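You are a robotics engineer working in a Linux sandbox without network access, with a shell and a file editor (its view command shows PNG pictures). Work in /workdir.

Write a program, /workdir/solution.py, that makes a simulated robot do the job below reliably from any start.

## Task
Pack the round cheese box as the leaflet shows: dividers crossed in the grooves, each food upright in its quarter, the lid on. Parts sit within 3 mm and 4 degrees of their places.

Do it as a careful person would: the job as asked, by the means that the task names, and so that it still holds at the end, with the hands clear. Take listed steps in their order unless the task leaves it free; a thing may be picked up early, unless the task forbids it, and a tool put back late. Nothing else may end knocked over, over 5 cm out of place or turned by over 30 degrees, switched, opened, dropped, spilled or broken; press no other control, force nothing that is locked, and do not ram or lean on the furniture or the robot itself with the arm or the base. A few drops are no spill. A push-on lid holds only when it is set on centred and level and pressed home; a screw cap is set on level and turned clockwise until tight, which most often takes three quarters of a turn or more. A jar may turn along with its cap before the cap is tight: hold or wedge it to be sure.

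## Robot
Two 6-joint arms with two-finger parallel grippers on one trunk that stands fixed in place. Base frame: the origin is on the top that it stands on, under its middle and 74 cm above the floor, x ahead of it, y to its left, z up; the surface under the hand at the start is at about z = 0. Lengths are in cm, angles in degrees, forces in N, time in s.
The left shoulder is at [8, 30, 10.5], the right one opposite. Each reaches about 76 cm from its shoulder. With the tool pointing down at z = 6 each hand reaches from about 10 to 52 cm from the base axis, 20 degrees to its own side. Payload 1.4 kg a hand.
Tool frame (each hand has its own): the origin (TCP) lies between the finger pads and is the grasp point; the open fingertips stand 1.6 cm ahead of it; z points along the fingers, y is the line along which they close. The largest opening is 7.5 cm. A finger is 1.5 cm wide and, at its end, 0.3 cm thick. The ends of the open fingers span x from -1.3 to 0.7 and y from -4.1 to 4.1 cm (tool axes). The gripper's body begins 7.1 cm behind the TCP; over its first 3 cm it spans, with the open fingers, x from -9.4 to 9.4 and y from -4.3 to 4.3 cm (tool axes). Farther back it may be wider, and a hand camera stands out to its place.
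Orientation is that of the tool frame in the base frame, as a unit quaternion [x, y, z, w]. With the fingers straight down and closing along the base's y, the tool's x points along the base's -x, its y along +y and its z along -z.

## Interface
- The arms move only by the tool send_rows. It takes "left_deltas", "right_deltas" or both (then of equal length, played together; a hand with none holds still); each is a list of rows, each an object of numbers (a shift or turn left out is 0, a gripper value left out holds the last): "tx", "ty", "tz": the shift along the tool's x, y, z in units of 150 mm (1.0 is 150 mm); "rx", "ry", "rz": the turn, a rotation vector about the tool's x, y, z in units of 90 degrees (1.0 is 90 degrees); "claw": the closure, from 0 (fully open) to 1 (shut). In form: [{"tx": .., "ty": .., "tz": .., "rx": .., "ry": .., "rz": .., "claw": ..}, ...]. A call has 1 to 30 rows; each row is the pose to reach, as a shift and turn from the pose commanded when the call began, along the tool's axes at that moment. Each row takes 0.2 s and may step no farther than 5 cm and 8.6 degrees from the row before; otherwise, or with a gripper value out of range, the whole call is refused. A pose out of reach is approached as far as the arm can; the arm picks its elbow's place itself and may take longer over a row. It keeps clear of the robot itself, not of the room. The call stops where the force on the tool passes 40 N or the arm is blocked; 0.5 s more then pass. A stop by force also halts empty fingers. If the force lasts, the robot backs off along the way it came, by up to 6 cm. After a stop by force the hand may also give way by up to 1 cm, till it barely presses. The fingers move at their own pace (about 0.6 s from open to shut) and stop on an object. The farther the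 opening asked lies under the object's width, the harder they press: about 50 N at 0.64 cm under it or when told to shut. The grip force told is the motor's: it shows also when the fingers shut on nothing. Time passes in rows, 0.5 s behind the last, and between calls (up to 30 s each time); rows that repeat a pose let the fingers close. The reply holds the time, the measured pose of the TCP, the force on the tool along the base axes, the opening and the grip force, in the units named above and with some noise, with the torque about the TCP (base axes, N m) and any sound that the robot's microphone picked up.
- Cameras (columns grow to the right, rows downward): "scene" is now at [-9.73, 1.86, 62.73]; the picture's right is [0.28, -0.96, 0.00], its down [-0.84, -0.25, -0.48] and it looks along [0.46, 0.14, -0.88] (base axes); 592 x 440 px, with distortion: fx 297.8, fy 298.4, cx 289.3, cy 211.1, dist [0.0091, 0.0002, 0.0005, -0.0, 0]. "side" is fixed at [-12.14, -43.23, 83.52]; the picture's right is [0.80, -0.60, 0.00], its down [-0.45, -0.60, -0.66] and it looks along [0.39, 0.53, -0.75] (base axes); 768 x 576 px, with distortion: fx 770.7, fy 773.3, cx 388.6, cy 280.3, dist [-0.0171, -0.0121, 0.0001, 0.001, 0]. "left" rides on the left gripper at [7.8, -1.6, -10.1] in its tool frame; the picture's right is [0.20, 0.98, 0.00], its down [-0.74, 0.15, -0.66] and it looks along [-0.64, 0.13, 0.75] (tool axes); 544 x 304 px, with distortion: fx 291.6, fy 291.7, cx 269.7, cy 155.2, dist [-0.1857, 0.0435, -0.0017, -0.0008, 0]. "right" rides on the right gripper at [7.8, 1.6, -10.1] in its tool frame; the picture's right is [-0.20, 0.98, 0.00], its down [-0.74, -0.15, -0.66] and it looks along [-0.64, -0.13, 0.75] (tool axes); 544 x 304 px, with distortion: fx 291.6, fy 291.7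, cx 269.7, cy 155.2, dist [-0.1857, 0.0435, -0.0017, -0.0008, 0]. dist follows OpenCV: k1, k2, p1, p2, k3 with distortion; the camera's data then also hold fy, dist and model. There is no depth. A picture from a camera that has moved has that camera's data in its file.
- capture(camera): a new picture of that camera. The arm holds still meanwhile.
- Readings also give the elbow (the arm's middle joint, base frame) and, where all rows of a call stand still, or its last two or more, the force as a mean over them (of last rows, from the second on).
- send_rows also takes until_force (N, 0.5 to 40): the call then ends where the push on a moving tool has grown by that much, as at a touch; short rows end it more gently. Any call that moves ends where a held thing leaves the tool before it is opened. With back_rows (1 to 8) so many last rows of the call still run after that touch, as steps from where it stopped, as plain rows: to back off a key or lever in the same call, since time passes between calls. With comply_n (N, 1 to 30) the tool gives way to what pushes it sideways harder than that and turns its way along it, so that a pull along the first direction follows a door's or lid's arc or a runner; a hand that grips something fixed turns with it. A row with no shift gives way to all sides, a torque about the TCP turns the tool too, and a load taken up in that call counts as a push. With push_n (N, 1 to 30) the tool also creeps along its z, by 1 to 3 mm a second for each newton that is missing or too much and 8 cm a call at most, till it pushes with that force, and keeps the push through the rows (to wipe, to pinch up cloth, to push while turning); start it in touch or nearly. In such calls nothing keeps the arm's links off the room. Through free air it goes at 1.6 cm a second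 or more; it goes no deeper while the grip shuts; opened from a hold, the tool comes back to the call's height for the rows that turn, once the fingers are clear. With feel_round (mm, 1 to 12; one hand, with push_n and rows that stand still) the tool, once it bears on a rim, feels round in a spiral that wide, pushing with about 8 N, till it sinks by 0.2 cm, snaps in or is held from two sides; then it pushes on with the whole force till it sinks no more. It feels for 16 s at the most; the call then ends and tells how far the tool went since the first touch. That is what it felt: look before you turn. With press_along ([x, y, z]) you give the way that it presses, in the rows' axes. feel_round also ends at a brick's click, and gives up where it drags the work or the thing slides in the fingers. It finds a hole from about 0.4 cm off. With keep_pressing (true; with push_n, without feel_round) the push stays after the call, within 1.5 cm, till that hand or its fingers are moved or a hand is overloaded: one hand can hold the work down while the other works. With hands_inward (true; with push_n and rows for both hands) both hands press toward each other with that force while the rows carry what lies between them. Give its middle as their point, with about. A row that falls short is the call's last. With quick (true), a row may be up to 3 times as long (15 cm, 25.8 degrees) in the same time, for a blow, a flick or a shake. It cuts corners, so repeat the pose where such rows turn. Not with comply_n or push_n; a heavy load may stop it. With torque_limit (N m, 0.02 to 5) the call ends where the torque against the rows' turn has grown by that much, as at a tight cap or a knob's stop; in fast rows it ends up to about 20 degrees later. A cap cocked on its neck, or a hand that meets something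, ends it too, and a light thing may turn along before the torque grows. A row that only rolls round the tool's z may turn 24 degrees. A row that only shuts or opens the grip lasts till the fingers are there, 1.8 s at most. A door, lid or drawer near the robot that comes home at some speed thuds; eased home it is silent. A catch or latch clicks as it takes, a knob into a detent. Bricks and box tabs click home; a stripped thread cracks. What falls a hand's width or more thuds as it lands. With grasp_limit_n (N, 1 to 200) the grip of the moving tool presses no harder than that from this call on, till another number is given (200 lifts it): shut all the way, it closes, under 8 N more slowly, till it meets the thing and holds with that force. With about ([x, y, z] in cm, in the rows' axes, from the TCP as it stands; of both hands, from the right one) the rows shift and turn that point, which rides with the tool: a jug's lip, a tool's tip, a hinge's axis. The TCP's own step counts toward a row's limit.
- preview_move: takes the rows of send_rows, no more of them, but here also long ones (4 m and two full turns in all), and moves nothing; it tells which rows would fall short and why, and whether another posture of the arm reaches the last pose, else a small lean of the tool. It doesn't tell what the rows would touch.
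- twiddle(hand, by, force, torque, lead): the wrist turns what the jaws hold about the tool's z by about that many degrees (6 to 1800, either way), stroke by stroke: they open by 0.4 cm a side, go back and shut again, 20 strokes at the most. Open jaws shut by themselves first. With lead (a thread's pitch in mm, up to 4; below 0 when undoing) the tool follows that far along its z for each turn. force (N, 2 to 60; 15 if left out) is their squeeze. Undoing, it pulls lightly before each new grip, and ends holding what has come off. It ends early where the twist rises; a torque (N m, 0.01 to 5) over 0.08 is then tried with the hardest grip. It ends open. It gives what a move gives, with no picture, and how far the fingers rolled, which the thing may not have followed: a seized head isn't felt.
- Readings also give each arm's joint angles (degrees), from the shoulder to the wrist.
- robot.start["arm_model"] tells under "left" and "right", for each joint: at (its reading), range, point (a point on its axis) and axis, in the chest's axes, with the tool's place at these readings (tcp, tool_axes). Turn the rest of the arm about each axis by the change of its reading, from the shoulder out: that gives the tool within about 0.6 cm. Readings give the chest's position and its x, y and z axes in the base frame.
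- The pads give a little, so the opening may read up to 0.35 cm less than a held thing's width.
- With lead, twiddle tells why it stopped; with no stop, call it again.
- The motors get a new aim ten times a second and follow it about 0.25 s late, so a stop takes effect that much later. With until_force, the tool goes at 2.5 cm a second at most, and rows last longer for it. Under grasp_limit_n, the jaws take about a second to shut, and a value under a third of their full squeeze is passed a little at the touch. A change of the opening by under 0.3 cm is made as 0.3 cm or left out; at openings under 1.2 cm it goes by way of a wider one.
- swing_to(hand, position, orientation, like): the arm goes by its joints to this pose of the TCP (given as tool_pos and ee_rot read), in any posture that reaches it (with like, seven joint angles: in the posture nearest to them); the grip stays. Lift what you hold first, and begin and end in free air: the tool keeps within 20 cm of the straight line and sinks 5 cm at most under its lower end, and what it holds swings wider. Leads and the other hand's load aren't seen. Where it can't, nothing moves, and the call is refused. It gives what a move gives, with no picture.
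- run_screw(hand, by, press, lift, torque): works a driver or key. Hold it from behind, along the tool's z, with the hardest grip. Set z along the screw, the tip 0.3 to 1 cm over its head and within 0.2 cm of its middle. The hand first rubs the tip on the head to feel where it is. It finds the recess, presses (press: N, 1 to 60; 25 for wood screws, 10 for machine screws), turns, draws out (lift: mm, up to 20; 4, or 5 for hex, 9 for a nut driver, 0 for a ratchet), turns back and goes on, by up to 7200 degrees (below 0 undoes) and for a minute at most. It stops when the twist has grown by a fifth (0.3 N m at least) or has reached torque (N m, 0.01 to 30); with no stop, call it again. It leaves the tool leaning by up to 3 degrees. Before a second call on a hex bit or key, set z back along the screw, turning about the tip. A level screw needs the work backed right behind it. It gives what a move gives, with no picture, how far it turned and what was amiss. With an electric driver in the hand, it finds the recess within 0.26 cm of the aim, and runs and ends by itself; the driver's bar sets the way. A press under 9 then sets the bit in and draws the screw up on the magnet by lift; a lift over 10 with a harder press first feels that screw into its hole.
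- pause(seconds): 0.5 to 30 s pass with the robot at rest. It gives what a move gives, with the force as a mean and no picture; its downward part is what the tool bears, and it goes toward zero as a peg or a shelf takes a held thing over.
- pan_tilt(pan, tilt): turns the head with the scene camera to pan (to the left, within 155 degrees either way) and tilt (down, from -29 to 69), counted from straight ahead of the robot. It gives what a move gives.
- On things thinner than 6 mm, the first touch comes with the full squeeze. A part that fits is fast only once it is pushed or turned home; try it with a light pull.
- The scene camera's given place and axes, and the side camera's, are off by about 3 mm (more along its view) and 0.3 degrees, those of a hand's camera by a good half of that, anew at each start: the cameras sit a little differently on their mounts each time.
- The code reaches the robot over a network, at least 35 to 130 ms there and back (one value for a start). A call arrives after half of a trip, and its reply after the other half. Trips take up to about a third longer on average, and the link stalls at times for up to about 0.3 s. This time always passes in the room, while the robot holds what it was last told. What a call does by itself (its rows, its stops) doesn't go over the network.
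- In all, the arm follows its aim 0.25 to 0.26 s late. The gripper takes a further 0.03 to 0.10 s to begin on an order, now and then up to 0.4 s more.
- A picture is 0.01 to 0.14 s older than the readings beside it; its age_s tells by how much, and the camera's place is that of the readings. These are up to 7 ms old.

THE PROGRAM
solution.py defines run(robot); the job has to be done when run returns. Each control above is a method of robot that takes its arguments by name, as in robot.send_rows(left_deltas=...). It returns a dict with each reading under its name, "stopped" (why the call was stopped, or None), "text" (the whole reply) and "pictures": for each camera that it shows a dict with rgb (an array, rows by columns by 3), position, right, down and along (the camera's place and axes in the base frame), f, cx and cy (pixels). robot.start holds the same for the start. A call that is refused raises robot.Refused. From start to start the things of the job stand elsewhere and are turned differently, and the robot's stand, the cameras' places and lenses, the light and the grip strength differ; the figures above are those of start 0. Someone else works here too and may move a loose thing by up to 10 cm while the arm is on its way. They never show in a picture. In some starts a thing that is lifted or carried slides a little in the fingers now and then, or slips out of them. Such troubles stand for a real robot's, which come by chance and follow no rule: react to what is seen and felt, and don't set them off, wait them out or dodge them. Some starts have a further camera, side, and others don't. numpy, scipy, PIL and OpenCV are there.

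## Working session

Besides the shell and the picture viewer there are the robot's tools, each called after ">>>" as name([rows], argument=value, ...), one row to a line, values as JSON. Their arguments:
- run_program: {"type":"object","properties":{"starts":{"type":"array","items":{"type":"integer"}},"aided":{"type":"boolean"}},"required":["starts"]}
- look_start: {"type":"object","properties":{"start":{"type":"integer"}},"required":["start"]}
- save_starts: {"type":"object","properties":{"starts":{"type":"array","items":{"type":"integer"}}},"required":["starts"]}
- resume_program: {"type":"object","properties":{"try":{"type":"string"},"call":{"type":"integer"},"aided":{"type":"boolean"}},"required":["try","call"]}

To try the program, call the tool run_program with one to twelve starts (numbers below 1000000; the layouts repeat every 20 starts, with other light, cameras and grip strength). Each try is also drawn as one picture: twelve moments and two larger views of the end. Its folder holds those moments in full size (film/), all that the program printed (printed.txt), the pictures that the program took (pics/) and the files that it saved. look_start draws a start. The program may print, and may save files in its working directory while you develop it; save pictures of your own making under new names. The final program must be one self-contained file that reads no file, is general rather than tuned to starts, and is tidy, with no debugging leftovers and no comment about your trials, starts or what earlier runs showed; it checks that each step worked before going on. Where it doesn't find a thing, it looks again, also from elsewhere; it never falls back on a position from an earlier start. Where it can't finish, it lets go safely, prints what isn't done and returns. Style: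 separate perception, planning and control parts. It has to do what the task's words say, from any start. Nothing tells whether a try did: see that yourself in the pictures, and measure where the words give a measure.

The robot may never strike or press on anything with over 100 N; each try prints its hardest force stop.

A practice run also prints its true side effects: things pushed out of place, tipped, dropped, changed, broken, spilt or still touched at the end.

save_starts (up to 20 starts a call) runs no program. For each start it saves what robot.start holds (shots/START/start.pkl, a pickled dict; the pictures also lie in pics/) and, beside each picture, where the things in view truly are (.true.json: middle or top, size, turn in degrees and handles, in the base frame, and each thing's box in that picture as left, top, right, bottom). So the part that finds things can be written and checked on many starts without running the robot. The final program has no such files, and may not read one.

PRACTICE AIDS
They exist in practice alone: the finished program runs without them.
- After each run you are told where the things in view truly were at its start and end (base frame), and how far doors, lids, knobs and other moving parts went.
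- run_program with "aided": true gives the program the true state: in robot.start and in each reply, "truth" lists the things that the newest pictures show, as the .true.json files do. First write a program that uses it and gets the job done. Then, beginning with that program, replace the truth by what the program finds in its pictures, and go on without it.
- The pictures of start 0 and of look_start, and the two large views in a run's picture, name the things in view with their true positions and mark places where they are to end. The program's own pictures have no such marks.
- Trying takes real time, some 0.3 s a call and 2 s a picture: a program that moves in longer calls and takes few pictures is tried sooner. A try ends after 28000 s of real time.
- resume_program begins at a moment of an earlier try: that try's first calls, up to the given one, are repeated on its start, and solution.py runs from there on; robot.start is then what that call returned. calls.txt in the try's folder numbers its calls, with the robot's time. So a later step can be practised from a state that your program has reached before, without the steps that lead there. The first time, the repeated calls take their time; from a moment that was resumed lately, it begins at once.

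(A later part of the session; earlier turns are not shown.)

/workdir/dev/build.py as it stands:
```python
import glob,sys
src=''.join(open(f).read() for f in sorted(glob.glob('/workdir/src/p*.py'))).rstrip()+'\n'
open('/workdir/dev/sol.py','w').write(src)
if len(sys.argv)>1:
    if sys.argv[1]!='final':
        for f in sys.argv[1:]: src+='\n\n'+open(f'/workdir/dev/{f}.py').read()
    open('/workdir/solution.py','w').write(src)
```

>>> run_program(starts=[111,112,117,107,119,118], aided=true)

```text
start 111: the program ran to its end; ended at 401 s after 173 calls; force stops 0; side effects: none; picture: runs/022_start111/film.png
truly, at the start (base frame, cm): round cheese box middle [27.5, 17.1, 2.8], turned -94.0 degrees; notched divider middle [35.0, -10.9, 2.6], turned -88.0 degrees; notched divider middle [39.5, -10.7, 2.6], turned -88.0 degrees; waxed cheddar truckle middle [19.0, -16.6, 2.3], turned -88.0 degrees; cracker stack middle [18.6, -6.6, 2.5], turned -88.0 degrees; herb goat cheese middle [27.7, -16.2, 2.2], turned -88.0 degrees; fig chutney jar middle [27.3, -6.2, 2.6], turned -88.0 degrees; round box lid middle [28.0, 39.9, 2.4], turned -87.0 degrees; lid tray middle [28.0, 39.9, 0.6], turned -87.0 degrees; picnic cheese box leaflet middle [55.3, 16.1, 13.3], turned -86.0 degrees; picnic tray middle [28.3, -11.2, 1.0], turned -88.0 degrees
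truly, at the end (base frame, cm): round cheese box middle [27.5, 17.2, 2.8], turned -94.0 degrees; notched divider middle [27.5, 17.2, 2.7], turned -94.0 degrees; notched divider middle [27.5, 17.2, 2.7], turned -4.0 degrees; waxed cheddar truckle middle [19.1, -16.6, 2.3], turned -88.0 degrees; cracker stack middle [18.7, -6.6, 2.5], turned -88.0 degrees; herb goat cheese middle [27.8, -16.2, 2.2], turned -88.0 degrees; fig chutney jar middle [27.3, -6.2, 2.6], turned -88.0 degrees; round box lid middle [28.0, 39.9, 2.4], turned -87.0 degrees; lid tray middle [28.0, 39.9, 0.6], turned -87.0 degrees; picnic cheese box leaflet middle [55.3, 16.1, 13.3], turned -86.0 degrees; picnic tray middle [28.4, -11.2, 1.0], turned -88.0 degrees
Setback: the held thing left the tool (sabotage)
Setback: no hand could get at the divider with its notch up
Setback: the held thing left the tool (sabotage)
'dividers' and part in self.foods: raise _End
                                               ^^^^^^^^^^
<run_path>._End

A 0.00/0.00/0.0 B 0.00/0.00/0.0 t401 cpu56 pics65 calls173

start 112: the program ran to its end; ended at 772 s after 348 calls; force stops 0; side effects: none; picture: runs/022_start112/film.png
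truly, at the start (base frame, cm): round cheese box middle [23.2, 29.5, 2.8], turned -85.0 degrees; notched divider middle [31.0, 2.9, 2.6], turned -88.0 degrees; notched divider middle [35.5, 3.1, 2.6], turned -88.0 degrees; waxed cheddar truckle middle [15.0, -2.7, 2.3], turned -88.0 degrees; cracker stack middle [14.6, 7.3, 2.5], turned -88.0 degrees; herb goat cheese middle [23.7, -2.4, 2.2], turned -88.0 degrees; fig chutney jar middle [23.3, 7.6, 2.6], turned -88.0 degrees; round box lid middle [23.1, 56.5, 2.4], turned -84.0 degrees; picnic cheese box leaflet middle [49.1, 30.0, 13.3], turned -90.0 degrees; picnic tray middle [24.3, 2.7, 1.0], turned -88.0 degrees; lid tray middle [23.1, 56.5, 0.6], turned -84.0 degrees
truly, at the end (base frame, cm): round cheese box middle [19.8, 35.0, 2.8], turned -86.0 degrees; notched divider middle [19.7, 35.2, 2.7], turned 94.0 degrees; notched divider middle [23.0, 11.5, 2.0], turned -178.0 degrees; waxed cheddar truckle middle [15.0, -2.7, 2.3], turned -88.0 degrees; cracker stack middle [14.6, 7.2, 2.5], turned -89.0 degrees; herb goat cheese middle [23.6, -2.4, 2.2], turned -88.0 degrees; fig chutney jar middle [23.3, 7.6, 2.6], turned -88.0 degrees; round box lid middle [23.1, 56.5, 2.4], turned -84.0 degrees; lid tray middle [23.1, 56.5, 0.6], turned -84.0 degrees; green napkin middle [12.9, 99.6, 2.0], its own corners [[3.5, 95.9, 0.1], [8.8, 106.7, 0.1], [10.7, 103.2, 2.9], [22.3, 89.1, 0.1]], 25% lying open; picnic tray middle [24.3, 2.7, 1.0], turned -88.0 degrees
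Setback: the held thing left the tool (sabotage)
Setback: the divider with its notch up is not where it seemed to be
Setback: the divider with its notch up is not where it seemed to be
Setback: the divider with its notch up is not where it seemed to be
Setback: the divider with its notch up is not where it seemed to be
Setback: the divider with its notch up is not where it seemed to be
Setback: the divider with its notch up is not where it seemed to be
Setback: the divider with its notch up is not where it seemed to be
Setback: the divider with its notch up is not where it seemed to be
Setback: the divider with its notch up is not where it seemed to be
Setback: the divider with its notch up is not where it seemed to be
Setback: the held thing left the tool (sabotage)
Setback: the left hand was stopped: out of reach
Setback: there is no clear route for the left hand
Not done: divider with its notch down, cheddar, crackers, goat cheese, jar, lid
A 0.00/0.00/0.0 t772 cpu135 pics143 calls348

start 117: the program ran to its end; ended at 853 s after 374 calls; force stops 0; side effects: none; picture: runs/022_start117/film.png
truly, at the start (base frame, cm): round cheese box middle [31.0, 10.8, 2.8], turned -88.0 degrees; notched divider middle [40.7, -17.6, 2.6], turned -94.0 degrees; notched divider middle [45.2, -17.8, 2.6], turned -94.0 degrees; waxed cheddar truckle middle [24.2, -21.5, 2.3], turned -94.0 degrees; cracker stack middle [24.9, -11.5, 2.5], turned -94.0 degrees; herb goat cheese middle [32.9, -22.1, 2.2], turned -94.0 degrees; fig chutney jar middle [33.5, -12.1, 2.6], turned -94.0 degrees; round box lid middle [33.7, 34.3, 2.4], turned -96.0 degrees; lid tray middle [33.7, 34.3, 0.6], turned -96.0 degrees; picnic tray middle [34.0, -17.1, 1.0],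 turned -94.0 degrees; picnic cheese box leaflet middle [61.0, 8.8, 13.3], turned -94.0 degrees
truly, at the end (base frame, cm): round cheese box middle [31.0, 10.8, 2.8], turned -88.0 degrees; notched divider middle [31.0, 10.9, 2.7], turned 92.0 degrees; notched divider middle [49.4, -18.5, 1.6], turned -91.0 degrees; waxed cheddar truckle middle [24.0, -22.8, 2.3], turned -91.0 degrees; cracker stack middle [24.1, -12.7, 2.5], turned -91.0 degrees; herb goat cheese middle [32.7, -22.9, 2.2], turned -91.0 degrees; fig chutney jar middle [32.7, -12.9, 2.6], turned -91.0 degrees; round box lid middle [33.7, 34.3, 2.4], turned -96.0 degrees; picnic tray middle [33.7, -18.0, 1.0], turned -91.0 degrees; green napkin middle [22.9, 79.6, 2.0], its own corners [[13.5, 75.9, 0.1], [18.8, 86.7, 0.1], [20.7, 83.2, 2.9], [32.3, 69.1, 0.1]], 25% lying open
Setback: the held thing left the tool (sabotage)
Setback: no hand could get at the divider with its notch up
Setback: the fingers did not get hold of the divider with its notch up
Setback: the fingers did not get hold of the divider with its notch up
Setback: the fingers did not get hold of the divider with its notch up
Setback: the fingers did not get hold of the divider with its notch up
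Setback: the fingers did not get hold of the divider with its notch up
Setback: the held thing left the tool (sabotage)
Setback: the right hand was stopped: stopped in row 4 (right hand): the held thing left the tool; the commanded pose is now the measured one
Setback: the right hand was stopped: stopped in row 4 (right hand): the held thing left the tool; the commanded pose is now the measured one
Setback: the fingers did not get hold of the divider with its notch down
Setback: the fingers did not get hold of the divider with its notch down
Setback: no hand could get at the divider with its notch down
Setback: no hand could get at the divider with its notch down
Not done: divider with its notch down, cheddar, crackers, goat cheese, jar, lid
A 0.00/-0.00/0.0 t853 cpu149 pics140 calls374

start 107: the program ran to its end; ended at 654 s after 244 calls; force stops 0; side effects: none; picture: runs/022_start107/film.png
truly, at the start (base frame, cm): round cheese box middle [27.7, 30.7, 2.8], turned -101.0 degrees; notched divider middle [34.2, 6.4, 2.6], turned -92.0 degrees; notched divider middle [38.7, 6.3, 2.6], turned -92.0 degrees; waxed cheddar truckle middle [17.9, 1.9, 2.3], turned -92.0 degrees; cracker stack middle [18.1, 11.9, 2.5], turned -92.0 degrees; herb goat cheese middle [26.5, 1.6, 2.2], turned -92.0 degrees; fig chutney jar middle [26.8, 11.6, 2.6], turned -92.0 degrees; round box lid middle [29.0, 54.7, 2.4], turned -86.0 degrees; picnic cheese box leaflet middle [54.7, 27.9, 13.3], turned -91.0 degrees; picnic tray middle [27.5, 6.6, 1.0], turned -92.0 degrees; lid tray middle [29.0, 54.7, 0.6], turned -86.0 degrees
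truly, at the end (base frame, cm): round cheese box middle [27.7, 30.7, 2.8], turned -101.0 degrees; notched divider middle [28.9, 21.6, 2.2], turned 3.0 degrees; notched divider middle [38.7, 6.3, 2.6], turned -92.0 degrees; waxed cheddar truckle middle [17.9, 1.9, 2.3], turned -92.0 degrees; cracker stack middle [18.1, 11.9, 2.5], turned -92.0 degrees; herb goat cheese middle [26.5, 1.6, 2.2], turned -92.0 degrees; fig chutney jar middle [26.8, 11.6, 2.6], turned -92.0 degrees; round box lid middle [29.0, 54.7, 2.4], turned -86.0 degrees; lid tray middle [29.0, 54.7, 0.6], turned -86.0 degrees; green napkin middle [17.9, 99.6, 2.0], its own corners [[8.5, 95.9, 0.1], [13.8, 106.7, 0.1], [15.7, 103.2, 2.9], [27.3, 89.1, 0.1]], 25% lying open
Setback: the held thing left the tool (sabotage)
Setback: no hand could get at the divider with its notch up
Setback: no hand could get at the divider with its notch up
Setback: no hand could get at the divider with its notch up
Setback: no hand could get at the divider with its notch up
Setback: no hand could get at the divider with its notch up
Setback: no hand could get at the divider with its notch up
Setback: no hand could get at the divider with its notch up
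Setback: no hand could get at the divider with its notch up
Setback: no hand could get at the divider with its notch up
Setback: no hand could get at the divider with its notch up
Setback: no hand could get at the divider with its notch up
Setback: no hand could get at the divider with its notch up
Setback: no hand could get at the divider with its notch up
Not done: divider with its notch up, divider with its notch down, cheddar, crackers, goat cheese, jar, lid
 t654 cpu98 pics103 calls244

start 119: the program ran to its end; ended at 404 s after 192 calls; force stops 0; side effects: none; picture: runs/022_start119/film.png
truly, at the start (base frame, cm): round cheese box middle [25.5, 29.5, 2.8], turned -95.0 degrees; notched divider middle [35.7, 6.5, 2.6], turned -91.0 degrees; notched divider middle [40.1, 6.4, 2.6], turned -91.0 degrees; waxed cheddar truckle middle [19.3, 1.9, 2.3], turned -91.0 degrees; cracker stack middle [19.6, 11.9, 2.5], turned -91.0 degrees; herb goat cheese middle [28.0, 1.7, 2.2], turned -91.0 degrees; fig chutney jar middle [28.3, 11.7, 2.6], turned -91.0 degrees; round box lid middle [28.5, 55.3, 2.4], turned -98.0 degrees; picnic cheese box leaflet middle [57.1, 31.4, 13.3], turned -88.0 degrees; picnic tray middle [29.0, 6.7, 1.0], turned -91.0 degrees; lid tray middle [28.5, 55.3, 0.6], turned -98.0 degrees
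truly, at the end (base frame, cm): round cheese box middle [25.4, 29.5, 2.8], turned -95.0 degrees; notched divider middle [25.4, 29.5, 2.7], turned 85.0 degrees; notched divider middle [25.3, 29.5, 2.7], turned -5.0 degrees; waxed cheddar truckle middle [19.3, 1.9, 2.3], turned -91.0 degrees; cracker stack middle [19.5, 11.9, 2.5], turned -91.0 degrees; herb goat cheese middle [28.0, 1.7, 2.2], turned -91.0 degrees; fig chutney jar middle [28.1, 11.0, 2.6], turned -96.0 degrees; round box lid middle [28.5, 55.3, 2.4], turned -98.0 degrees; picnic tray middle [28.9, 6.7, 1.0], turned -91.0 degrees; lid tray middle [28.5, 55.3, 0.6], turned -98.0 degrees; picnic cheese box leaflet middle [57.1, 31.4, 13.3], turned -88.0 degrees
Setback: the held thing left the tool (sabotage)
Setback: the held thing left the tool (sabotage)
'dividers' and part in self.foods: raise _End
                                               ^^^^^^^^^^
<run_path>._End

A 0.00/-0.00/0.0 B 0.00/-0.00/0.0 t404 cpu53 pics73 calls192

start 118: the program ran to its end; ended at 356 s after 174 calls; force stops 0; side effects: none; picture: runs/022_start118/film.png
truly, at the start (base frame, cm): round cheese box middle [27.3, 20.9, 2.8], turned -101.0 degrees; notched divider middle [34.9, -4.4, 2.6], turned -89.0 degrees; notched divider middle [39.4, -4.3, 2.6], turned -89.0 degrees; waxed cheddar truckle middle [18.8, -9.8, 2.3], turned -89.0 degrees; cracker stack middle [18.6, 0.2, 2.5], turned -89.0 degrees; herb goat cheese middle [27.5, -9.6, 2.2], turned -89.0 degrees; fig chutney jar middle [27.3, 0.4, 2.6], turned -89.0 degrees; round box lid middle [28.9, 47.3, 2.4], turned -88.0 degrees; picnic cheese box leaflet middle [55.2, 19.8, 13.3], turned -90.0 degrees; lid tray middle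 [28.9, 47.3, 0.6], turned -88.0 degrees; picnic tray middle [28.2, -4.6, 1.0], turned -89.0 degrees
truly, at the end (base frame, cm): round cheese box middle [33.9, 20.5, 2.8], turned -101.0 degrees; notched divider middle [33.9, 20.6, 2.7], turned -101.0 degrees; notched divider middle [33.9, 20.6, 2.7], turned 169.0 degrees; waxed cheddar truckle middle [18.8, -9.8, 2.3], turned -89.0 degrees; cracker stack middle [18.6, 0.2, 2.5], turned -89.0 degrees; herb goat cheese middle [27.5, -9.6, 2.2], turned -89.0 degrees; fig chutney jar middle [27.3, 0.4, 2.6], turned -89.0 degrees; round box lid middle [28.9, 47.3, 2.4], turned -88.0 degrees; lid tray middle [28.9, 47.3, 0.6], turned -88.0 degrees; picnic cheese box leaflet middle [55.2, 19.8, 13.3], turned -90.0 degrees; picnic tray middle [28.2, -4.6, 1.0], turned -89.0 degrees
Setback: the held thing left the tool (sabotage)
Setback: the held thing left the tool (sabotage)
'dividers' and part in self.foods: raise _End
                                               ^^^^^^^^^^
<run_path>._End

A 0.00/-0.00/0.0 B 0.00/0.00/0.0 t356 cpu51 pics68 calls174
```

```bash
cd /workdir/dev; python build.py harness
```

```text
(no output)
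```

>>> run_program(starts=[150,151,152,153,154,155,156,157,158,159,167,168], aided=true)

```text
start 150: the program ran to its end; ended at 463 s after 239 calls; force stops 0; side effects: none; picture: runs/023_start150/film.png
truly, at the start (base frame, cm): round cheese box middle [30.4, 10.7, 2.8], turned -68.0 degrees; notched divider middle [39.8, -17.1, 2.6], turned -97.0 degrees; notched divider middle [44.2, -17.7, 2.6], turned -97.0 degrees; waxed cheddar truckle middle [23.1, -20.1, 2.3], turned -97.0 degrees; cracker stack middle [24.3, -10.2, 2.5], turned -97.0 degrees; herb goat cheese middle [31.7, -21.2, 2.2], turned -97.0 degrees; fig chutney jar middle [32.9, -11.3, 2.6], turned -97.0 degrees; round box lid middle [34.3, 36.8, 2.4], turned -93.0 degrees; lid tray middle [34.3, 36.8, 0.6], turned -93.0 degrees; picnic tray middle [33.1, -16.3, 1.0], turned -97.0 degrees; picnic cheese box leaflet middle [60.9, 9.7, 13.3], turned -88.0 degrees
truly, at the end (base frame, cm): round cheese box middle [36.3, 11.3, 2.8], turned -67.0 degrees; notched divider middle [36.4, 11.3, 2.7], turned -67.0 degrees; notched divider middle [36.4, 11.3, 2.7], turned -157.0 degrees; waxed cheddar truckle middle [40.5, 9.6, 2.4], turned -71.0 degrees; cracker stack middle [38.0, 15.5, 2.6], turned -146.0 degrees; herb goat cheese middle [32.2, 12.9, 2.3], turned -9.0 degrees; fig chutney jar middle [34.6, 7.1, 2.7], turned -66.0 degrees; round box lid middle [36.5, 11.2, 6.4], turned -140.0 degrees; picnic tray middle [33.1, -16.3, 1.0], turned -97.0 degrees; green napkin middle [22.9, 79.6, 2.0], its own corners [[13.5, 75.9, 0.1], [18.8, 86.7, 0.1], [20.7, 83.2, 2.9], [32.3, 69.1, 0.1]], 25% lying open
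A 0.00/-0.00/0.0 B 0.00/0.00/0.0 ch 0.19/0.00/0.0 cr 0.06/0.01/0.0 go 0.06/0.01/0.0 ja 0.14/0.00/0.0 ch 0.17/0.00/0.0 li 0.03/0.02/0.3 t463 cpu66 pics86 calls239

start 151: the program ran to its end; ended at 488 s after 265 calls; force stops 0; side effects: none; picture: runs/023_start151/film.png
truly, at the start (base frame, cm): round cheese box middle [27.5, 17.1, 2.8], turned -94.0 degrees; notched divider middle [35.0, -10.9, 2.6], turned -88.0 degrees; notched divider middle [39.5, -10.7, 2.6], turned -88.0 degrees; waxed cheddar truckle middle [19.0, -16.6, 2.3], turned -88.0 degrees; cracker stack middle [18.6, -6.6, 2.5], turned -88.0 degrees; herb goat cheese middle [27.7, -16.2, 2.2], turned -88.0 degrees; fig chutney jar middle [27.3, -6.2, 2.6], turned -88.0 degrees; round box lid middle [28.0, 39.9, 2.4], turned -87.0 degrees; lid tray middle [28.0, 39.9, 0.6], turned -87.0 degrees; picnic cheese box leaflet middle [55.3, 16.1, 13.3], turned -86.0 degrees; picnic tray middle [28.3, -11.2, 1.0], turned -88.0 degrees
truly, at the end (base frame, cm): round cheese box middle [27.5, 17.1, 2.8], turned -94.0 degrees; notched divider middle [27.6, 17.2, 2.7], turned -94.0 degrees; notched divider middle [27.6, 17.1, 2.7], turned -4.0 degrees; waxed cheddar truckle middle [30.5, 13.7, 2.4], turned -59.0 degrees; cracker stack middle [31.0, 20.1, 2.6], turned 29.0 degrees; herb goat cheese middle [24.5, 20.4, 2.3], turned -47.0 degrees; fig chutney jar middle [24.0, 14.1, 2.7], turned -99.0 degrees; round box lid middle [27.5, 17.1, 6.4], turned -143.0 degrees; green napkin middle [17.9, 84.6, 2.0], its own corners [[8.5, 80.9, 0.1], [13.8, 91.7, 0.1], [15.7, 88.2, 2.9], [27.3, 74.1, 0.1]], 25% lying open; picnic tray middle [28.3, -11.2, 1.0], turned -88.0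 degrees
Setback: the right hand was stopped: stopped in row 9 (right hand): the held thing left the tool; the commanded pose is now the measured one
A 0.00/0.00/0.0 B 0.00/0.00/0.0 ch 0.22/-0.00/0.0 cr 0.03/0.00/0.0 go 0.01/0.00/0.0 ja 0.03/0.01/0.0 ch 0.14/0.00/0.0 li 0.14/0.01/0.5 t488 cpu80 pics100 calls265

start 152: the program ran to its end; ended at 359 s after 193 calls; force stops 0; side effects: none; picture: runs/023_start152/film.png
truly, at the start (base frame, cm): round cheese box middle [23.2, 29.5, 2.8], turned -85.0 degrees; notched divider middle [31.0, 2.9, 2.6], turned -88.0 degrees; notched divider middle [35.5, 3.1, 2.6], turned -88.0 degrees; waxed cheddar truckle middle [15.0, -2.7, 2.3], turned -88.0 degrees; cracker stack middle [14.6, 7.3, 2.5], turned -88.0 degrees; herb goat cheese middle [23.7, -2.4, 2.2], turned -88.0 degrees; fig chutney jar middle [23.3, 7.6, 2.6], turned -88.0 degrees; round box lid middle [23.1, 56.5, 2.4], turned -84.0 degrees; picnic cheese box leaflet middle [49.1, 30.0, 13.3], turned -90.0 degrees; picnic tray middle [24.3, 2.7, 1.0], turned -88.0 degrees; lid tray middle [23.1, 56.5, 0.6], turned -84.0 degrees
truly, at the end (base frame, cm): round cheese box middle [23.2, 29.5, 2.8], turned -85.0 degrees; notched divider middle [23.2, 29.5, 2.7], turned -85.0 degrees; notched divider middle [23.2, 29.5, 2.7], turned 5.0 degrees; waxed cheddar truckle middle [26.6, 26.5, 2.4], turned -53.0 degrees; cracker stack middle [26.2, 32.9, 2.6], turned 30.0 degrees; herb goat cheese middle [19.6, 32.5, 2.3], turned -65.0 degrees; round box lid middle [23.2, 29.5, 6.4], turned -122.0 degrees; lid tray middle [23.1, 56.5, 0.6], turned -84.0 degrees; green napkin middle [12.9, 99.6, 2.0], its own corners [[3.5,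 95.9, 0.1], [8.8, 106.7, 0.1], [10.7, 103.2, 2.9], [22.3, 89.1, 0.1]], 25% lying open; picnic tray middle [24.3, 2.7, 1.0], turned -88.0 degrees
A 0.00/0.00/0.0 B 0.00/0.00/0.0 ch 0.16/0.00/0.0 cr 0.06/0.01/0.0 go 0.06/0.00/0.0 ja 0.16/0.00/0.0 li 0.05/0.02/0.3 t359 cpu49 pics76 calls193

start 153: the program ran to its end; ended at 380 s after 199 calls; force stops 0; side effects: none; picture: runs/023_start153/film.png
truly, at the start (base frame, cm): round cheese box middle [22.2, 20.4, 2.8], turned -84.0 degrees; notched divider middle [29.2, -7.4, 2.6], turned -105.0 degrees; notched divider middle [33.6, -8.5, 2.6], turned -105.0 degrees; waxed cheddar truckle middle [12.3, -8.1, 2.3], turned -105.0 degrees; cracker stack middle [14.8, 1.6, 2.5], turned -105.0 degrees; herb goat cheese middle [20.7, -10.3, 2.2], turned -105.0 degrees; fig chutney jar middle [23.2, -0.6, 2.6], turned -105.0 degrees; round box lid middle [24.1, 46.4, 2.4], turned -87.0 degrees; picnic cheese box leaflet middle [50.5, 20.1, 13.3], turned -92.0 degrees; lid tray middle [24.1, 46.4, 0.6], turned -87.0 degrees; picnic tray middle [22.7, -5.7, 1.0], turned -105.0 degrees
truly, at the end (base frame, cm): round cheese box middle [22.2, 20.3, 2.8], turned -85.0 degrees; notched divider middle [22.3, 20.3, 2.7], turned -85.0 degrees; notched divider middle [22.3, 20.3, 2.7], turned 6.0 degrees; waxed cheddar truckle middle [25.7, 17.5, 2.4], turned -50.0 degrees; cracker stack middle [25.2, 23.8, 2.6], turned 18.0 degrees; herb goat cheese middle [18.7, 23.1, 2.3], turned -67.0 degrees; fig chutney jar middle [19.4, 16.8, 2.7], turned -115.0 degrees; round box lid middle [22.3, 20.3, 6.4], turned -149.0 degrees; green napkin middle [12.9, 89.6, 2.0], its own corners [[3.5, 85.9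, 0.1], [8.8, 96.7, 0.1], [10.7, 93.2, 2.9], [22.3, 79.1, 0.1]], 25% lying open; picnic tray middle [22.7, -5.7, 1.0], turned -105.0 degrees; lid tray middle [24.1, 46.4, 0.6], turned -87.0 degrees
A 0.00/0.00/0.0 B 0.00/-0.00/0.0 ch 0.18/-0.00/0.0 cr 0.08/0.00/0.0 go 0.03/0.00/0.0 ja 0.09/0.00/0.0 li 0.13/0.04/0.6 t379 cpu53 pics76 calls199

start 154: the program ran to its end; ended at 460 s after 241 calls; force stops 0; side effects: none; picture: runs/023_start154/film.png
truly, at the start (base frame, cm): round cheese box middle [28.1, 14.9, 2.8], turned -97.0 degrees; notched divider middle [36.8, -10.5, 2.6], turned -90.0 degrees; notched divider middle [41.3, -10.5, 2.6], turned -90.0 degrees; waxed cheddar truckle middle [20.6, -15.5, 2.3], turned -90.0 degrees; cracker stack middle [20.6, -5.5, 2.5], turned -90.0 degrees; herb goat cheese middle [29.3, -15.5, 2.2], turned -90.0 degrees; fig chutney jar middle [29.3, -5.5, 2.6], turned -90.0 degrees; round box lid middle [28.2, 39.8, 2.4], turned -87.0 degrees; lid tray middle [28.2, 39.8, 0.6], turned -87.0 degrees; picnic cheese box leaflet middle [57.0, 13.6, 13.3], turned -88.0 degrees; picnic tray middle [30.1, -10.5, 1.0], turned -90.0 degrees
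truly, at the end (base frame, cm): round cheese box middle [28.2, 15.0, 2.8], turned -97.0 degrees; notched divider middle [28.3, 15.0, 2.7], turned -97.0 degrees; notched divider middle [28.3, 14.9, 2.7], turned -7.0 degrees; waxed cheddar truckle middle [31.0, 11.4, 2.4], turned -68.0 degrees; cracker stack middle [31.8, 17.7, 2.6], turned 14.0 degrees; herb goat cheese middle [25.4, 18.7, 2.3], turned -82.0 degrees; fig chutney jar middle [24.6, 12.1, 2.7], turned -95.0 degrees; round box lid middle [28.3, 14.9, 6.4], turned -147.0 degrees; green napkin middle [17.9, 84.6, 2.0], its own corners [[8.5, 80.9, 0.1], [13.8, 91.7, 0.1], [15.7, 88.2, 2.9], [27.3, 74.1, 0.1]], 25% lying open; picnic tray middle [30.1, -10.5, 1.0], turned -90.0 degrees
A 0.00/-0.00/0.0 B 0.00/-0.00/0.0 ch 0.13/-0.00/0.0 cr 0.02/0.00/0.0 go 0.05/0.01/0.0 ja 0.05/0.01/0.0 go 0.09/0.00/0.0 li 0.08/-0.02/0.4 t460 cpu66 pics86 calls241

start 155: the program ran to its end; ended at 414 s after 225 calls; force stops 0; side effects: none; picture: runs/023_start155/film.png
truly, at the start (base frame, cm): round cheese box middle [33.4, 11.7, 2.8], turned -100.0 degrees; notched divider middle [40.5, -14.5, 2.6], turned -90.0 degrees; notched divider middle [45.0, -14.5, 2.6], turned -90.0 degrees; waxed cheddar truckle middle [24.3, -19.6, 2.3], turned -90.0 degrees; cracker stack middle [24.3, -9.6, 2.5], turned -90.0 degrees; herb goat cheese middle [33.0, -19.6, 2.2], turned -90.0 degrees; fig chutney jar middle [33.0, -9.6, 2.6], turned -90.0 degrees; round box lid middle [33.4, 36.6, 2.4], turned -95.0 degrees; lid tray middle [33.4, 36.6, 0.6], turned -95.0 degrees; picnic tray middle [33.8, -14.6, 1.0], turned -90.0 degrees; picnic cheese box leaflet middle [60.7, 10.5, 13.3], turned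 -86.0 degrees
truly, at the end (base frame, cm): round cheese box middle [33.4, 11.7, 2.8], turned -100.0 degrees; notched divider middle [33.4, 11.7, 2.7], turned -100.0 degrees; notched divider middle [33.4, 11.7, 2.7], turned 171.0 degrees; waxed cheddar truckle middle [35.9, 8.0, 2.4], turned -20.0 degrees; cracker stack middle [37.2, 14.5, 2.6], turned 11.0 degrees; herb goat cheese middle [30.7, 15.4, 2.3], turned -34.0 degrees; fig chutney jar middle [29.7, 9.0, 2.7], turned -83.0 degrees; round box lid middle [33.4, 11.7, 6.4], turned -136.0 degrees; picnic tray middle [33.8, -14.6, 1.0], turned -90.0 degrees; green napkin middle [22.9, 79.6, 2.0], its own corners [[13.5, 75.9, 0.1], [18.8, 86.7, 0.1], [20.7, 83.2, 2.9], [32.3, 69.1, 0.1]], 25% lying open
A 0.00/0.00/0.0 B 0.00/0.00/0.0 ch 0.13/0.00/0.0 cr 0.11/0.01/0.0 go 0.07/0.00/0.0 ja 0.11/0.00/0.0 li 0.15/-0.01/0.3 t414 cpu59 pics80 calls225

start 156: the program ran to its end; ended at 974 s after 668 calls; force stops 0; side effects: none; picture: runs/023_start156/film.png
truly, at the start (base frame, cm): round cheese box middle [31.2, 10.3, 2.8], turned -85.0 degrees; notched divider middle [39.8, -14.9, 2.6], turned -90.0 degrees; notched divider middle [44.3, -14.9, 2.6], turned -90.0 degrees; waxed cheddar truckle middle [23.6, -19.8, 2.3], turned -90.0 degrees; cracker stack middle [23.7, -9.8, 2.5], turned -90.0 degrees; herb goat cheese middle [32.3, -19.8, 2.2], turned -90.0 degrees; fig chutney jar middle [32.4, -9.8, 2.6], turned -90.0 degrees; round box lid middle [35.1, 35.5, 2.4], turned -90.0 degrees; lid tray middle [35.1, 35.5, 0.6], turned -90.0 degrees; picnic tray middle [33.1, -14.8, 1.0], turned -90.0 degrees; picnic cheese box leaflet middle [59.9, 9.7, 13.3], turned -90.0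 degrees
truly, at the end (base frame, cm): round cheese box middle [31.6, 10.5, 2.8], turned -85.0 degrees; notched divider middle [37.4, -5.1, 1.5], turned 151.0 degrees; notched divider middle [31.6, 10.7, 2.7], turned -85.0 degrees; waxed cheddar truckle middle [23.6, -19.8, 2.3], turned -90.0 degrees; cracker stack middle [23.6, -9.8, 2.5], turned -90.0 degrees; herb goat cheese middle [32.3, -19.8, 2.2], turned -90.0 degrees; fig chutney jar middle [32.3, -9.8, 2.6], turned -90.0 degrees; round box lid middle [35.1, 35.5, 2.4], turned -90.0 degrees; green napkin middle [22.9, 79.6, 2.0], its own corners [[13.5, 75.9, 0.1], [18.8, 86.7, 0.1], [20.7, 83.2, 2.9], [32.3, 69.1, 0.1]], 25% lying open; picnic tray middle [33.1, -14.8, 1.0], turned -90.0 degrees
Setback: the divider with its notch down did not go into its grooves
Setback: the divider with its notch down did not go into its grooves
Setback: the divider with its notch down did not go into its grooves
Setback: the divider with its notch down did not go into its grooves
Setback: the divider with its notch down did not go into its grooves
Setback: the divider with its notch down did not go into its grooves
Setback: the divider with its notch down did not go into its grooves
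Setback: the divider with its notch down did not go into its grooves
Setback: the divider with its notch down did not go into its grooves
Setback: the divider with its notch down did not go into its grooves
Setback: the divider with its notch down did not go into its grooves
Setback: the divider with its notch down did not go into its grooves
Setback: the divider with its notch down did not go into its grooves
Setback: the divider with its notch down did not go into its grooves
Not done: divider with its notch down, cheddar, crackers, goat cheese, jar, lid
A 0.00/-0.00/0.0 t974 cpu152 pics290 calls668

start 157: the program ran to its end; ended at 509 s after 276 calls; force stops 0; side effects: none; picture: runs/023_start157/film.png
truly, at the start (base frame, cm): round cheese box middle [31.0, 10.8, 2.8], turned -88.0 degrees; notched divider middle [40.7, -17.6, 2.6], turned -94.0 degrees; notched divider middle [45.2, -17.8, 2.6], turned -94.0 degrees; waxed cheddar truckle middle [24.2, -21.5, 2.3], turned -94.0 degrees; cracker stack middle [24.9, -11.5, 2.5], turned -94.0 degrees; herb goat cheese middle [32.9, -22.1, 2.2], turned -94.0 degrees; fig chutney jar middle [33.5, -12.1, 2.6], turned -94.0 degrees; round box lid middle [33.7, 34.3, 2.4], turned -96.0 degrees; lid tray middle [33.7, 34.3, 0.6], turned -96.0 degrees; picnic tray middle [34.0, -17.1, 1.0], turned -94.0 degrees; picnic cheese box leaflet middle [61.0, 8.8, 13.3], turned -94.0 degrees
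truly, at the end (base frame, cm): round cheese box middle [30.9, 10.9, 2.8], turned -88.0 degrees; notched divider middle [31.0, 11.0, 2.7], turned -88.0 degrees; notched divider middle [31.0, 10.9, 2.7], turned -178.0 degrees; waxed cheddar truckle middle [34.4, 7.9, 2.4], turned -72.0 degrees; cracker stack middle [34.1, 14.3, 2.6], turned 20.0 degrees; herb goat cheese middle [27.6, 14.0, 2.3], turned -29.0 degrees; fig chutney jar middle [27.9, 7.7, 2.7], turned -75.0 degrees; round box lid middle [31.0, 11.0, 6.4], turned -139.0 degrees; picnic tray middle [34.0, -17.1, 1.0], turned -94.0 degrees; green napkin middle [22.9, 79.6, 2.0], its own corners [[13.5, 75.9, 0.1], [18.8, 86.7, 0.1], [20.7, 83.2, 2.9], [32.3, 69.1, 0.1]], 25% lying open
A 0.00/-0.00/0.0 B 0.00/0.00/0.0 ch 0.22/0.00/0.0 cr 0.23/0.01/0.0 go 0.06/0.00/0.0 ja 0.17/0.00/0.0 ch 0.09/0.00/0.0 cr 0.00/0.01/0.0 li 0.16/0.04/0.3 t509 cpu70 pics93 calls276

start 158: the program ran to its end; ended at 387 s after 215 calls; force stops 0; side effects: none; picture: runs/023_start158/film.png
truly, at the start (base frame, cm): round cheese box middle [27.3, 20.9, 2.8], turned -101.0 degrees; notched divider middle [34.9, -4.4, 2.6], turned -89.0 degrees; notched divider middle [39.4, -4.3, 2.6], turned -89.0 degrees; waxed cheddar truckle middle [18.8, -9.8, 2.3], turned -89.0 degrees; cracker stack middle [18.6, 0.2, 2.5], turned -89.0 degrees; herb goat cheese middle [27.5, -9.6, 2.2], turned -89.0 degrees; fig chutney jar middle [27.3, 0.4, 2.6], turned -89.0 degrees; round box lid middle [28.9, 47.3, 2.4], turned -88.0 degrees; picnic cheese box leaflet middle [55.2, 19.8, 13.3], turned -90.0 degrees; lid tray middle [28.9, 47.3, 0.6], turned -88.0 degrees; picnic tray middle [28.2, -4.6, 1.0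], turned -89.0 degrees
truly, at the end (base frame, cm): round cheese box middle [27.3, 20.9, 2.8], turned -101.0 degrees; notched divider middle [27.3, 20.9, 2.7], turned -101.0 degrees; notched divider middle [27.2, 20.9, 2.7], turned -11.0 degrees; waxed cheddar truckle middle [29.8, 17.2, 2.4], turned -68.0 degrees; cracker stack middle [31.0, 23.3, 2.6], turned 11.0 degrees; herb goat cheese middle [24.7, 24.8, 2.3], turned -82.0 degrees; fig chutney jar middle [23.5, 18.3, 2.7], turned 1.0 degrees; round box lid middle [27.3, 20.9, 6.4], turned -149.0 degrees; green napkin middle [17.9, 89.6, 2.0], its own corners [[8.5, 85.9, 0.1], [13.8, 96.7, 0.1], [15.7, 93.2, 2.9], [27.3, 79.1, 0.1]], 25% lying open; picnic tray middle [28.2, -4.6, 1.0], turned -89.0 degrees; lid tray middle [28.9, 47.3, 0.6], turned -88.0 degrees
A 0.00/0.00/0.0 B 0.00/0.00/0.0 ch 0.27/-0.00/0.0 cr 0.06/0.00/0.0 go 0.01/0.00/0.0 ja 0.06/0.01/0.0 ch 0.11/0.00/0.0 li 0.06/-0.02/0.6 t387 cpu60 pics87 calls215

start 159: the program ran to its end; ended at 347 s after 196 calls; force stops 0; side effects: none; picture: runs/023_start159/film.png
truly, at the start (base frame, cm): round cheese box middle [25.5, 29.5, 2.8], turned -95.0 degrees; notched divider middle [35.7, 6.5, 2.6], turned -91.0 degrees; notched divider middle [40.1, 6.4, 2.6], turned -91.0 degrees; waxed cheddar truckle middle [19.3, 1.9, 2.3], turned -91.0 degrees; cracker stack middle [19.6, 11.9, 2.5], turned -91.0 degrees; herb goat cheese middle [28.0, 1.7, 2.2], turned -91.0 degrees; fig chutney jar middle [28.3, 11.7, 2.6], turned -91.0 degrees; round box lid middle [28.5, 55.3, 2.4], turned -98.0 degrees; picnic cheese box leaflet middle [57.1, 31.4, 13.3], turned -88.0 degrees; picnic tray middle [29.0, 6.7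, 1.0], turned -91.0 degrees; lid tray middle [28.5, 55.3, 0.6], turned -98.0 degrees
truly, at the end (base frame, cm): round cheese box middle [25.5, 29.5, 2.8], turned -95.0 degrees; notched divider middle [25.4, 29.5, 2.7], turned 85.0 degrees; notched divider middle [25.4, 29.5, 2.7], turned -6.0 degrees; waxed cheddar truckle middle [28.3, 26.0, 2.4], turned -75.0 degrees; cracker stack middle [28.9, 32.3, 2.6], turned 2.0 degrees; herb goat cheese middle [22.4, 33.0, 2.3], turned -92.0 degrees; fig chutney jar middle [21.9, 26.6, 2.7], turned -9.0 degrees; round box lid middle [25.4, 29.5, 6.4], turned -133.0 degrees; lid tray middle [28.5, 55.3, 0.6], turned -98.0 degrees; green napkin middle [17.9, 99.6, 2.0], its own corners [[8.5, 95.9, 0.1], [13.8, 106.7, 0.1], [15.7, 103.2, 2.9], [27.3, 89.1, 0.1]], 25% lying open
A 0.00/-0.00/0.0 B 0.00/-0.00/0.0 ch 0.10/0.00/0.0 cr 0.07/0.00/0.0 go 0.09/0.00/0.0 ja 0.09/0.00/0.0 li 0.15/-0.00/0.4 t347 cpu49 pics77 calls196

start 167: the program ran to its end; ended at 406 s after 230 calls; force stops 0; side effects: none; picture: runs/023_start167/film.png
truly, at the start (base frame, cm): round cheese box middle [27.7, 30.7, 2.8], turned -101.0 degrees; notched divider middle [34.2, 6.4, 2.6], turned -92.0 degrees; notched divider middle [38.7, 6.3, 2.6], turned -92.0 degrees; waxed cheddar truckle middle [17.9, 1.9, 2.3], turned -92.0 degrees; cracker stack middle [18.1, 11.9, 2.5], turned -92.0 degrees; herb goat cheese middle [26.5, 1.6, 2.2], turned -92.0 degrees; fig chutney jar middle [26.8, 11.6, 2.6], turned -92.0 degrees; round box lid middle [29.0, 54.7, 2.4], turned -86.0 degrees; picnic cheese box leaflet middle [54.7, 27.9, 13.3], turned -91.0 degrees; picnic tray middle [27.5, 6.6, 1.0], turned -92.0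 degrees; lid tray middle [29.0, 54.7, 0.6], turned -86.0 degrees
truly, at the end (base frame, cm): round cheese box middle [27.7, 30.7, 2.8], turned -101.0 degrees; notched divider middle [27.8, 30.6, 2.7], turned 79.0 degrees; notched divider middle [27.8, 30.6, 2.7], turned -11.0 degrees; waxed cheddar truckle middle [30.3, 26.9, 2.4], turned -78.0 degrees; cracker stack middle [31.5, 33.2, 2.6], turned -1.0 degrees; herb goat cheese middle [25.2, 34.5, 2.3], turned -93.0 degrees; fig chutney jar middle [23.9, 28.1, 2.7], turned -13.0 degrees; round box lid middle [27.7, 30.7, 6.4], turned -128.0 degrees; lid tray middle [29.0, 54.7, 0.6], turned -86.0 degrees; green napkin middle [17.9, 99.6, 2.0], its own corners [[8.5, 95.9, 0.1], [13.8, 106.7, 0.1], [15.7, 103.2, 2.9], [27.3, 89.1, 0.1]], 25% lying open
A 0.00/-0.00/0.0 B 0.00/-0.00/0.0 ch 0.12/0.00/0.0 cr 0.07/0.00/0.0 go 0.12/0.00/0.0 ja 0.21/0.01/0.0 ja 0.04/0.01/0.0 li 0.13/-0.02/0.4 t406 cpu60 pics87 calls230

start 168: the program ran to its end; ended at 410 s after 203 calls; force stops 0; side effects: none; picture: runs/023_start168/film.png
truly, at the start (base frame, cm): round cheese box middle [30.8, 10.0, 2.8], turned -81.0 degrees; notched divider middle [39.5, -17.8, 2.6], turned -92.0 degrees; notched divider middle [44.0, -18.0, 2.6], turned -92.0 degrees; waxed cheddar truckle middle [23.1, -22.1, 2.3], turned -92.0 degrees; cracker stack middle [23.5, -12.1, 2.5], turned -92.0 degrees; herb goat cheese middle [31.8, -22.5, 2.2], turned -92.0 degrees; fig chutney jar middle [32.2, -12.5, 2.6], turned -92.0 degrees; round box lid middle [33.3, 36.3, 2.4], turned -100.0 degrees; lid tray middle [33.3, 36.3, 0.6], turned -100.0 degrees; picnic tray middle [32.8, -17.5, 1.0], turned -92.0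 degrees; picnic cheese box leaflet middle [60.4, 10.6, 13.3], turned -87.0 degrees
truly, at the end (base frame, cm): round cheese box middle [30.8, 10.1, 2.8], turned -81.0 degrees; notched divider middle [30.8, 10.1, 2.7], turned -81.0 degrees; notched divider middle [30.9, 10.1, 2.7], turned -171.0 degrees; waxed cheddar truckle middle [34.5, 7.4, 2.4], turned -75.0 degrees; cracker stack middle [33.5, 13.8, 2.6], turned 29.0 degrees; herb goat cheese middle [27.1, 12.7, 2.3], turned -16.0 degrees; fig chutney jar middle [28.1, 6.4, 2.7], turned -72.0 degrees; round box lid middle [30.8, 10.1, 6.4], turned -152.0 degrees; picnic tray middle [32.8, -17.5, 1.0], turned -92.0 degrees; green napkin middle [22.9, 79.6, 2.0], its own corners [[13.5, 75.9, 0.1], [18.8, 86.7, 0.1], [20.7, 83.2, 2.9], [32.3, 69.1, 0.1]], 25% lying open
A 0.00/-0.00/0.0 B 0.00/-0.00/0.0 ch 0.06/0.01/0.0 cr 0.06/0.01/0.0 go 0.10/0.00/0.0 ja 0.09/0.01/0.0 li 0.23/0.10/0.4 t410 cpu56 pics76 calls203
```

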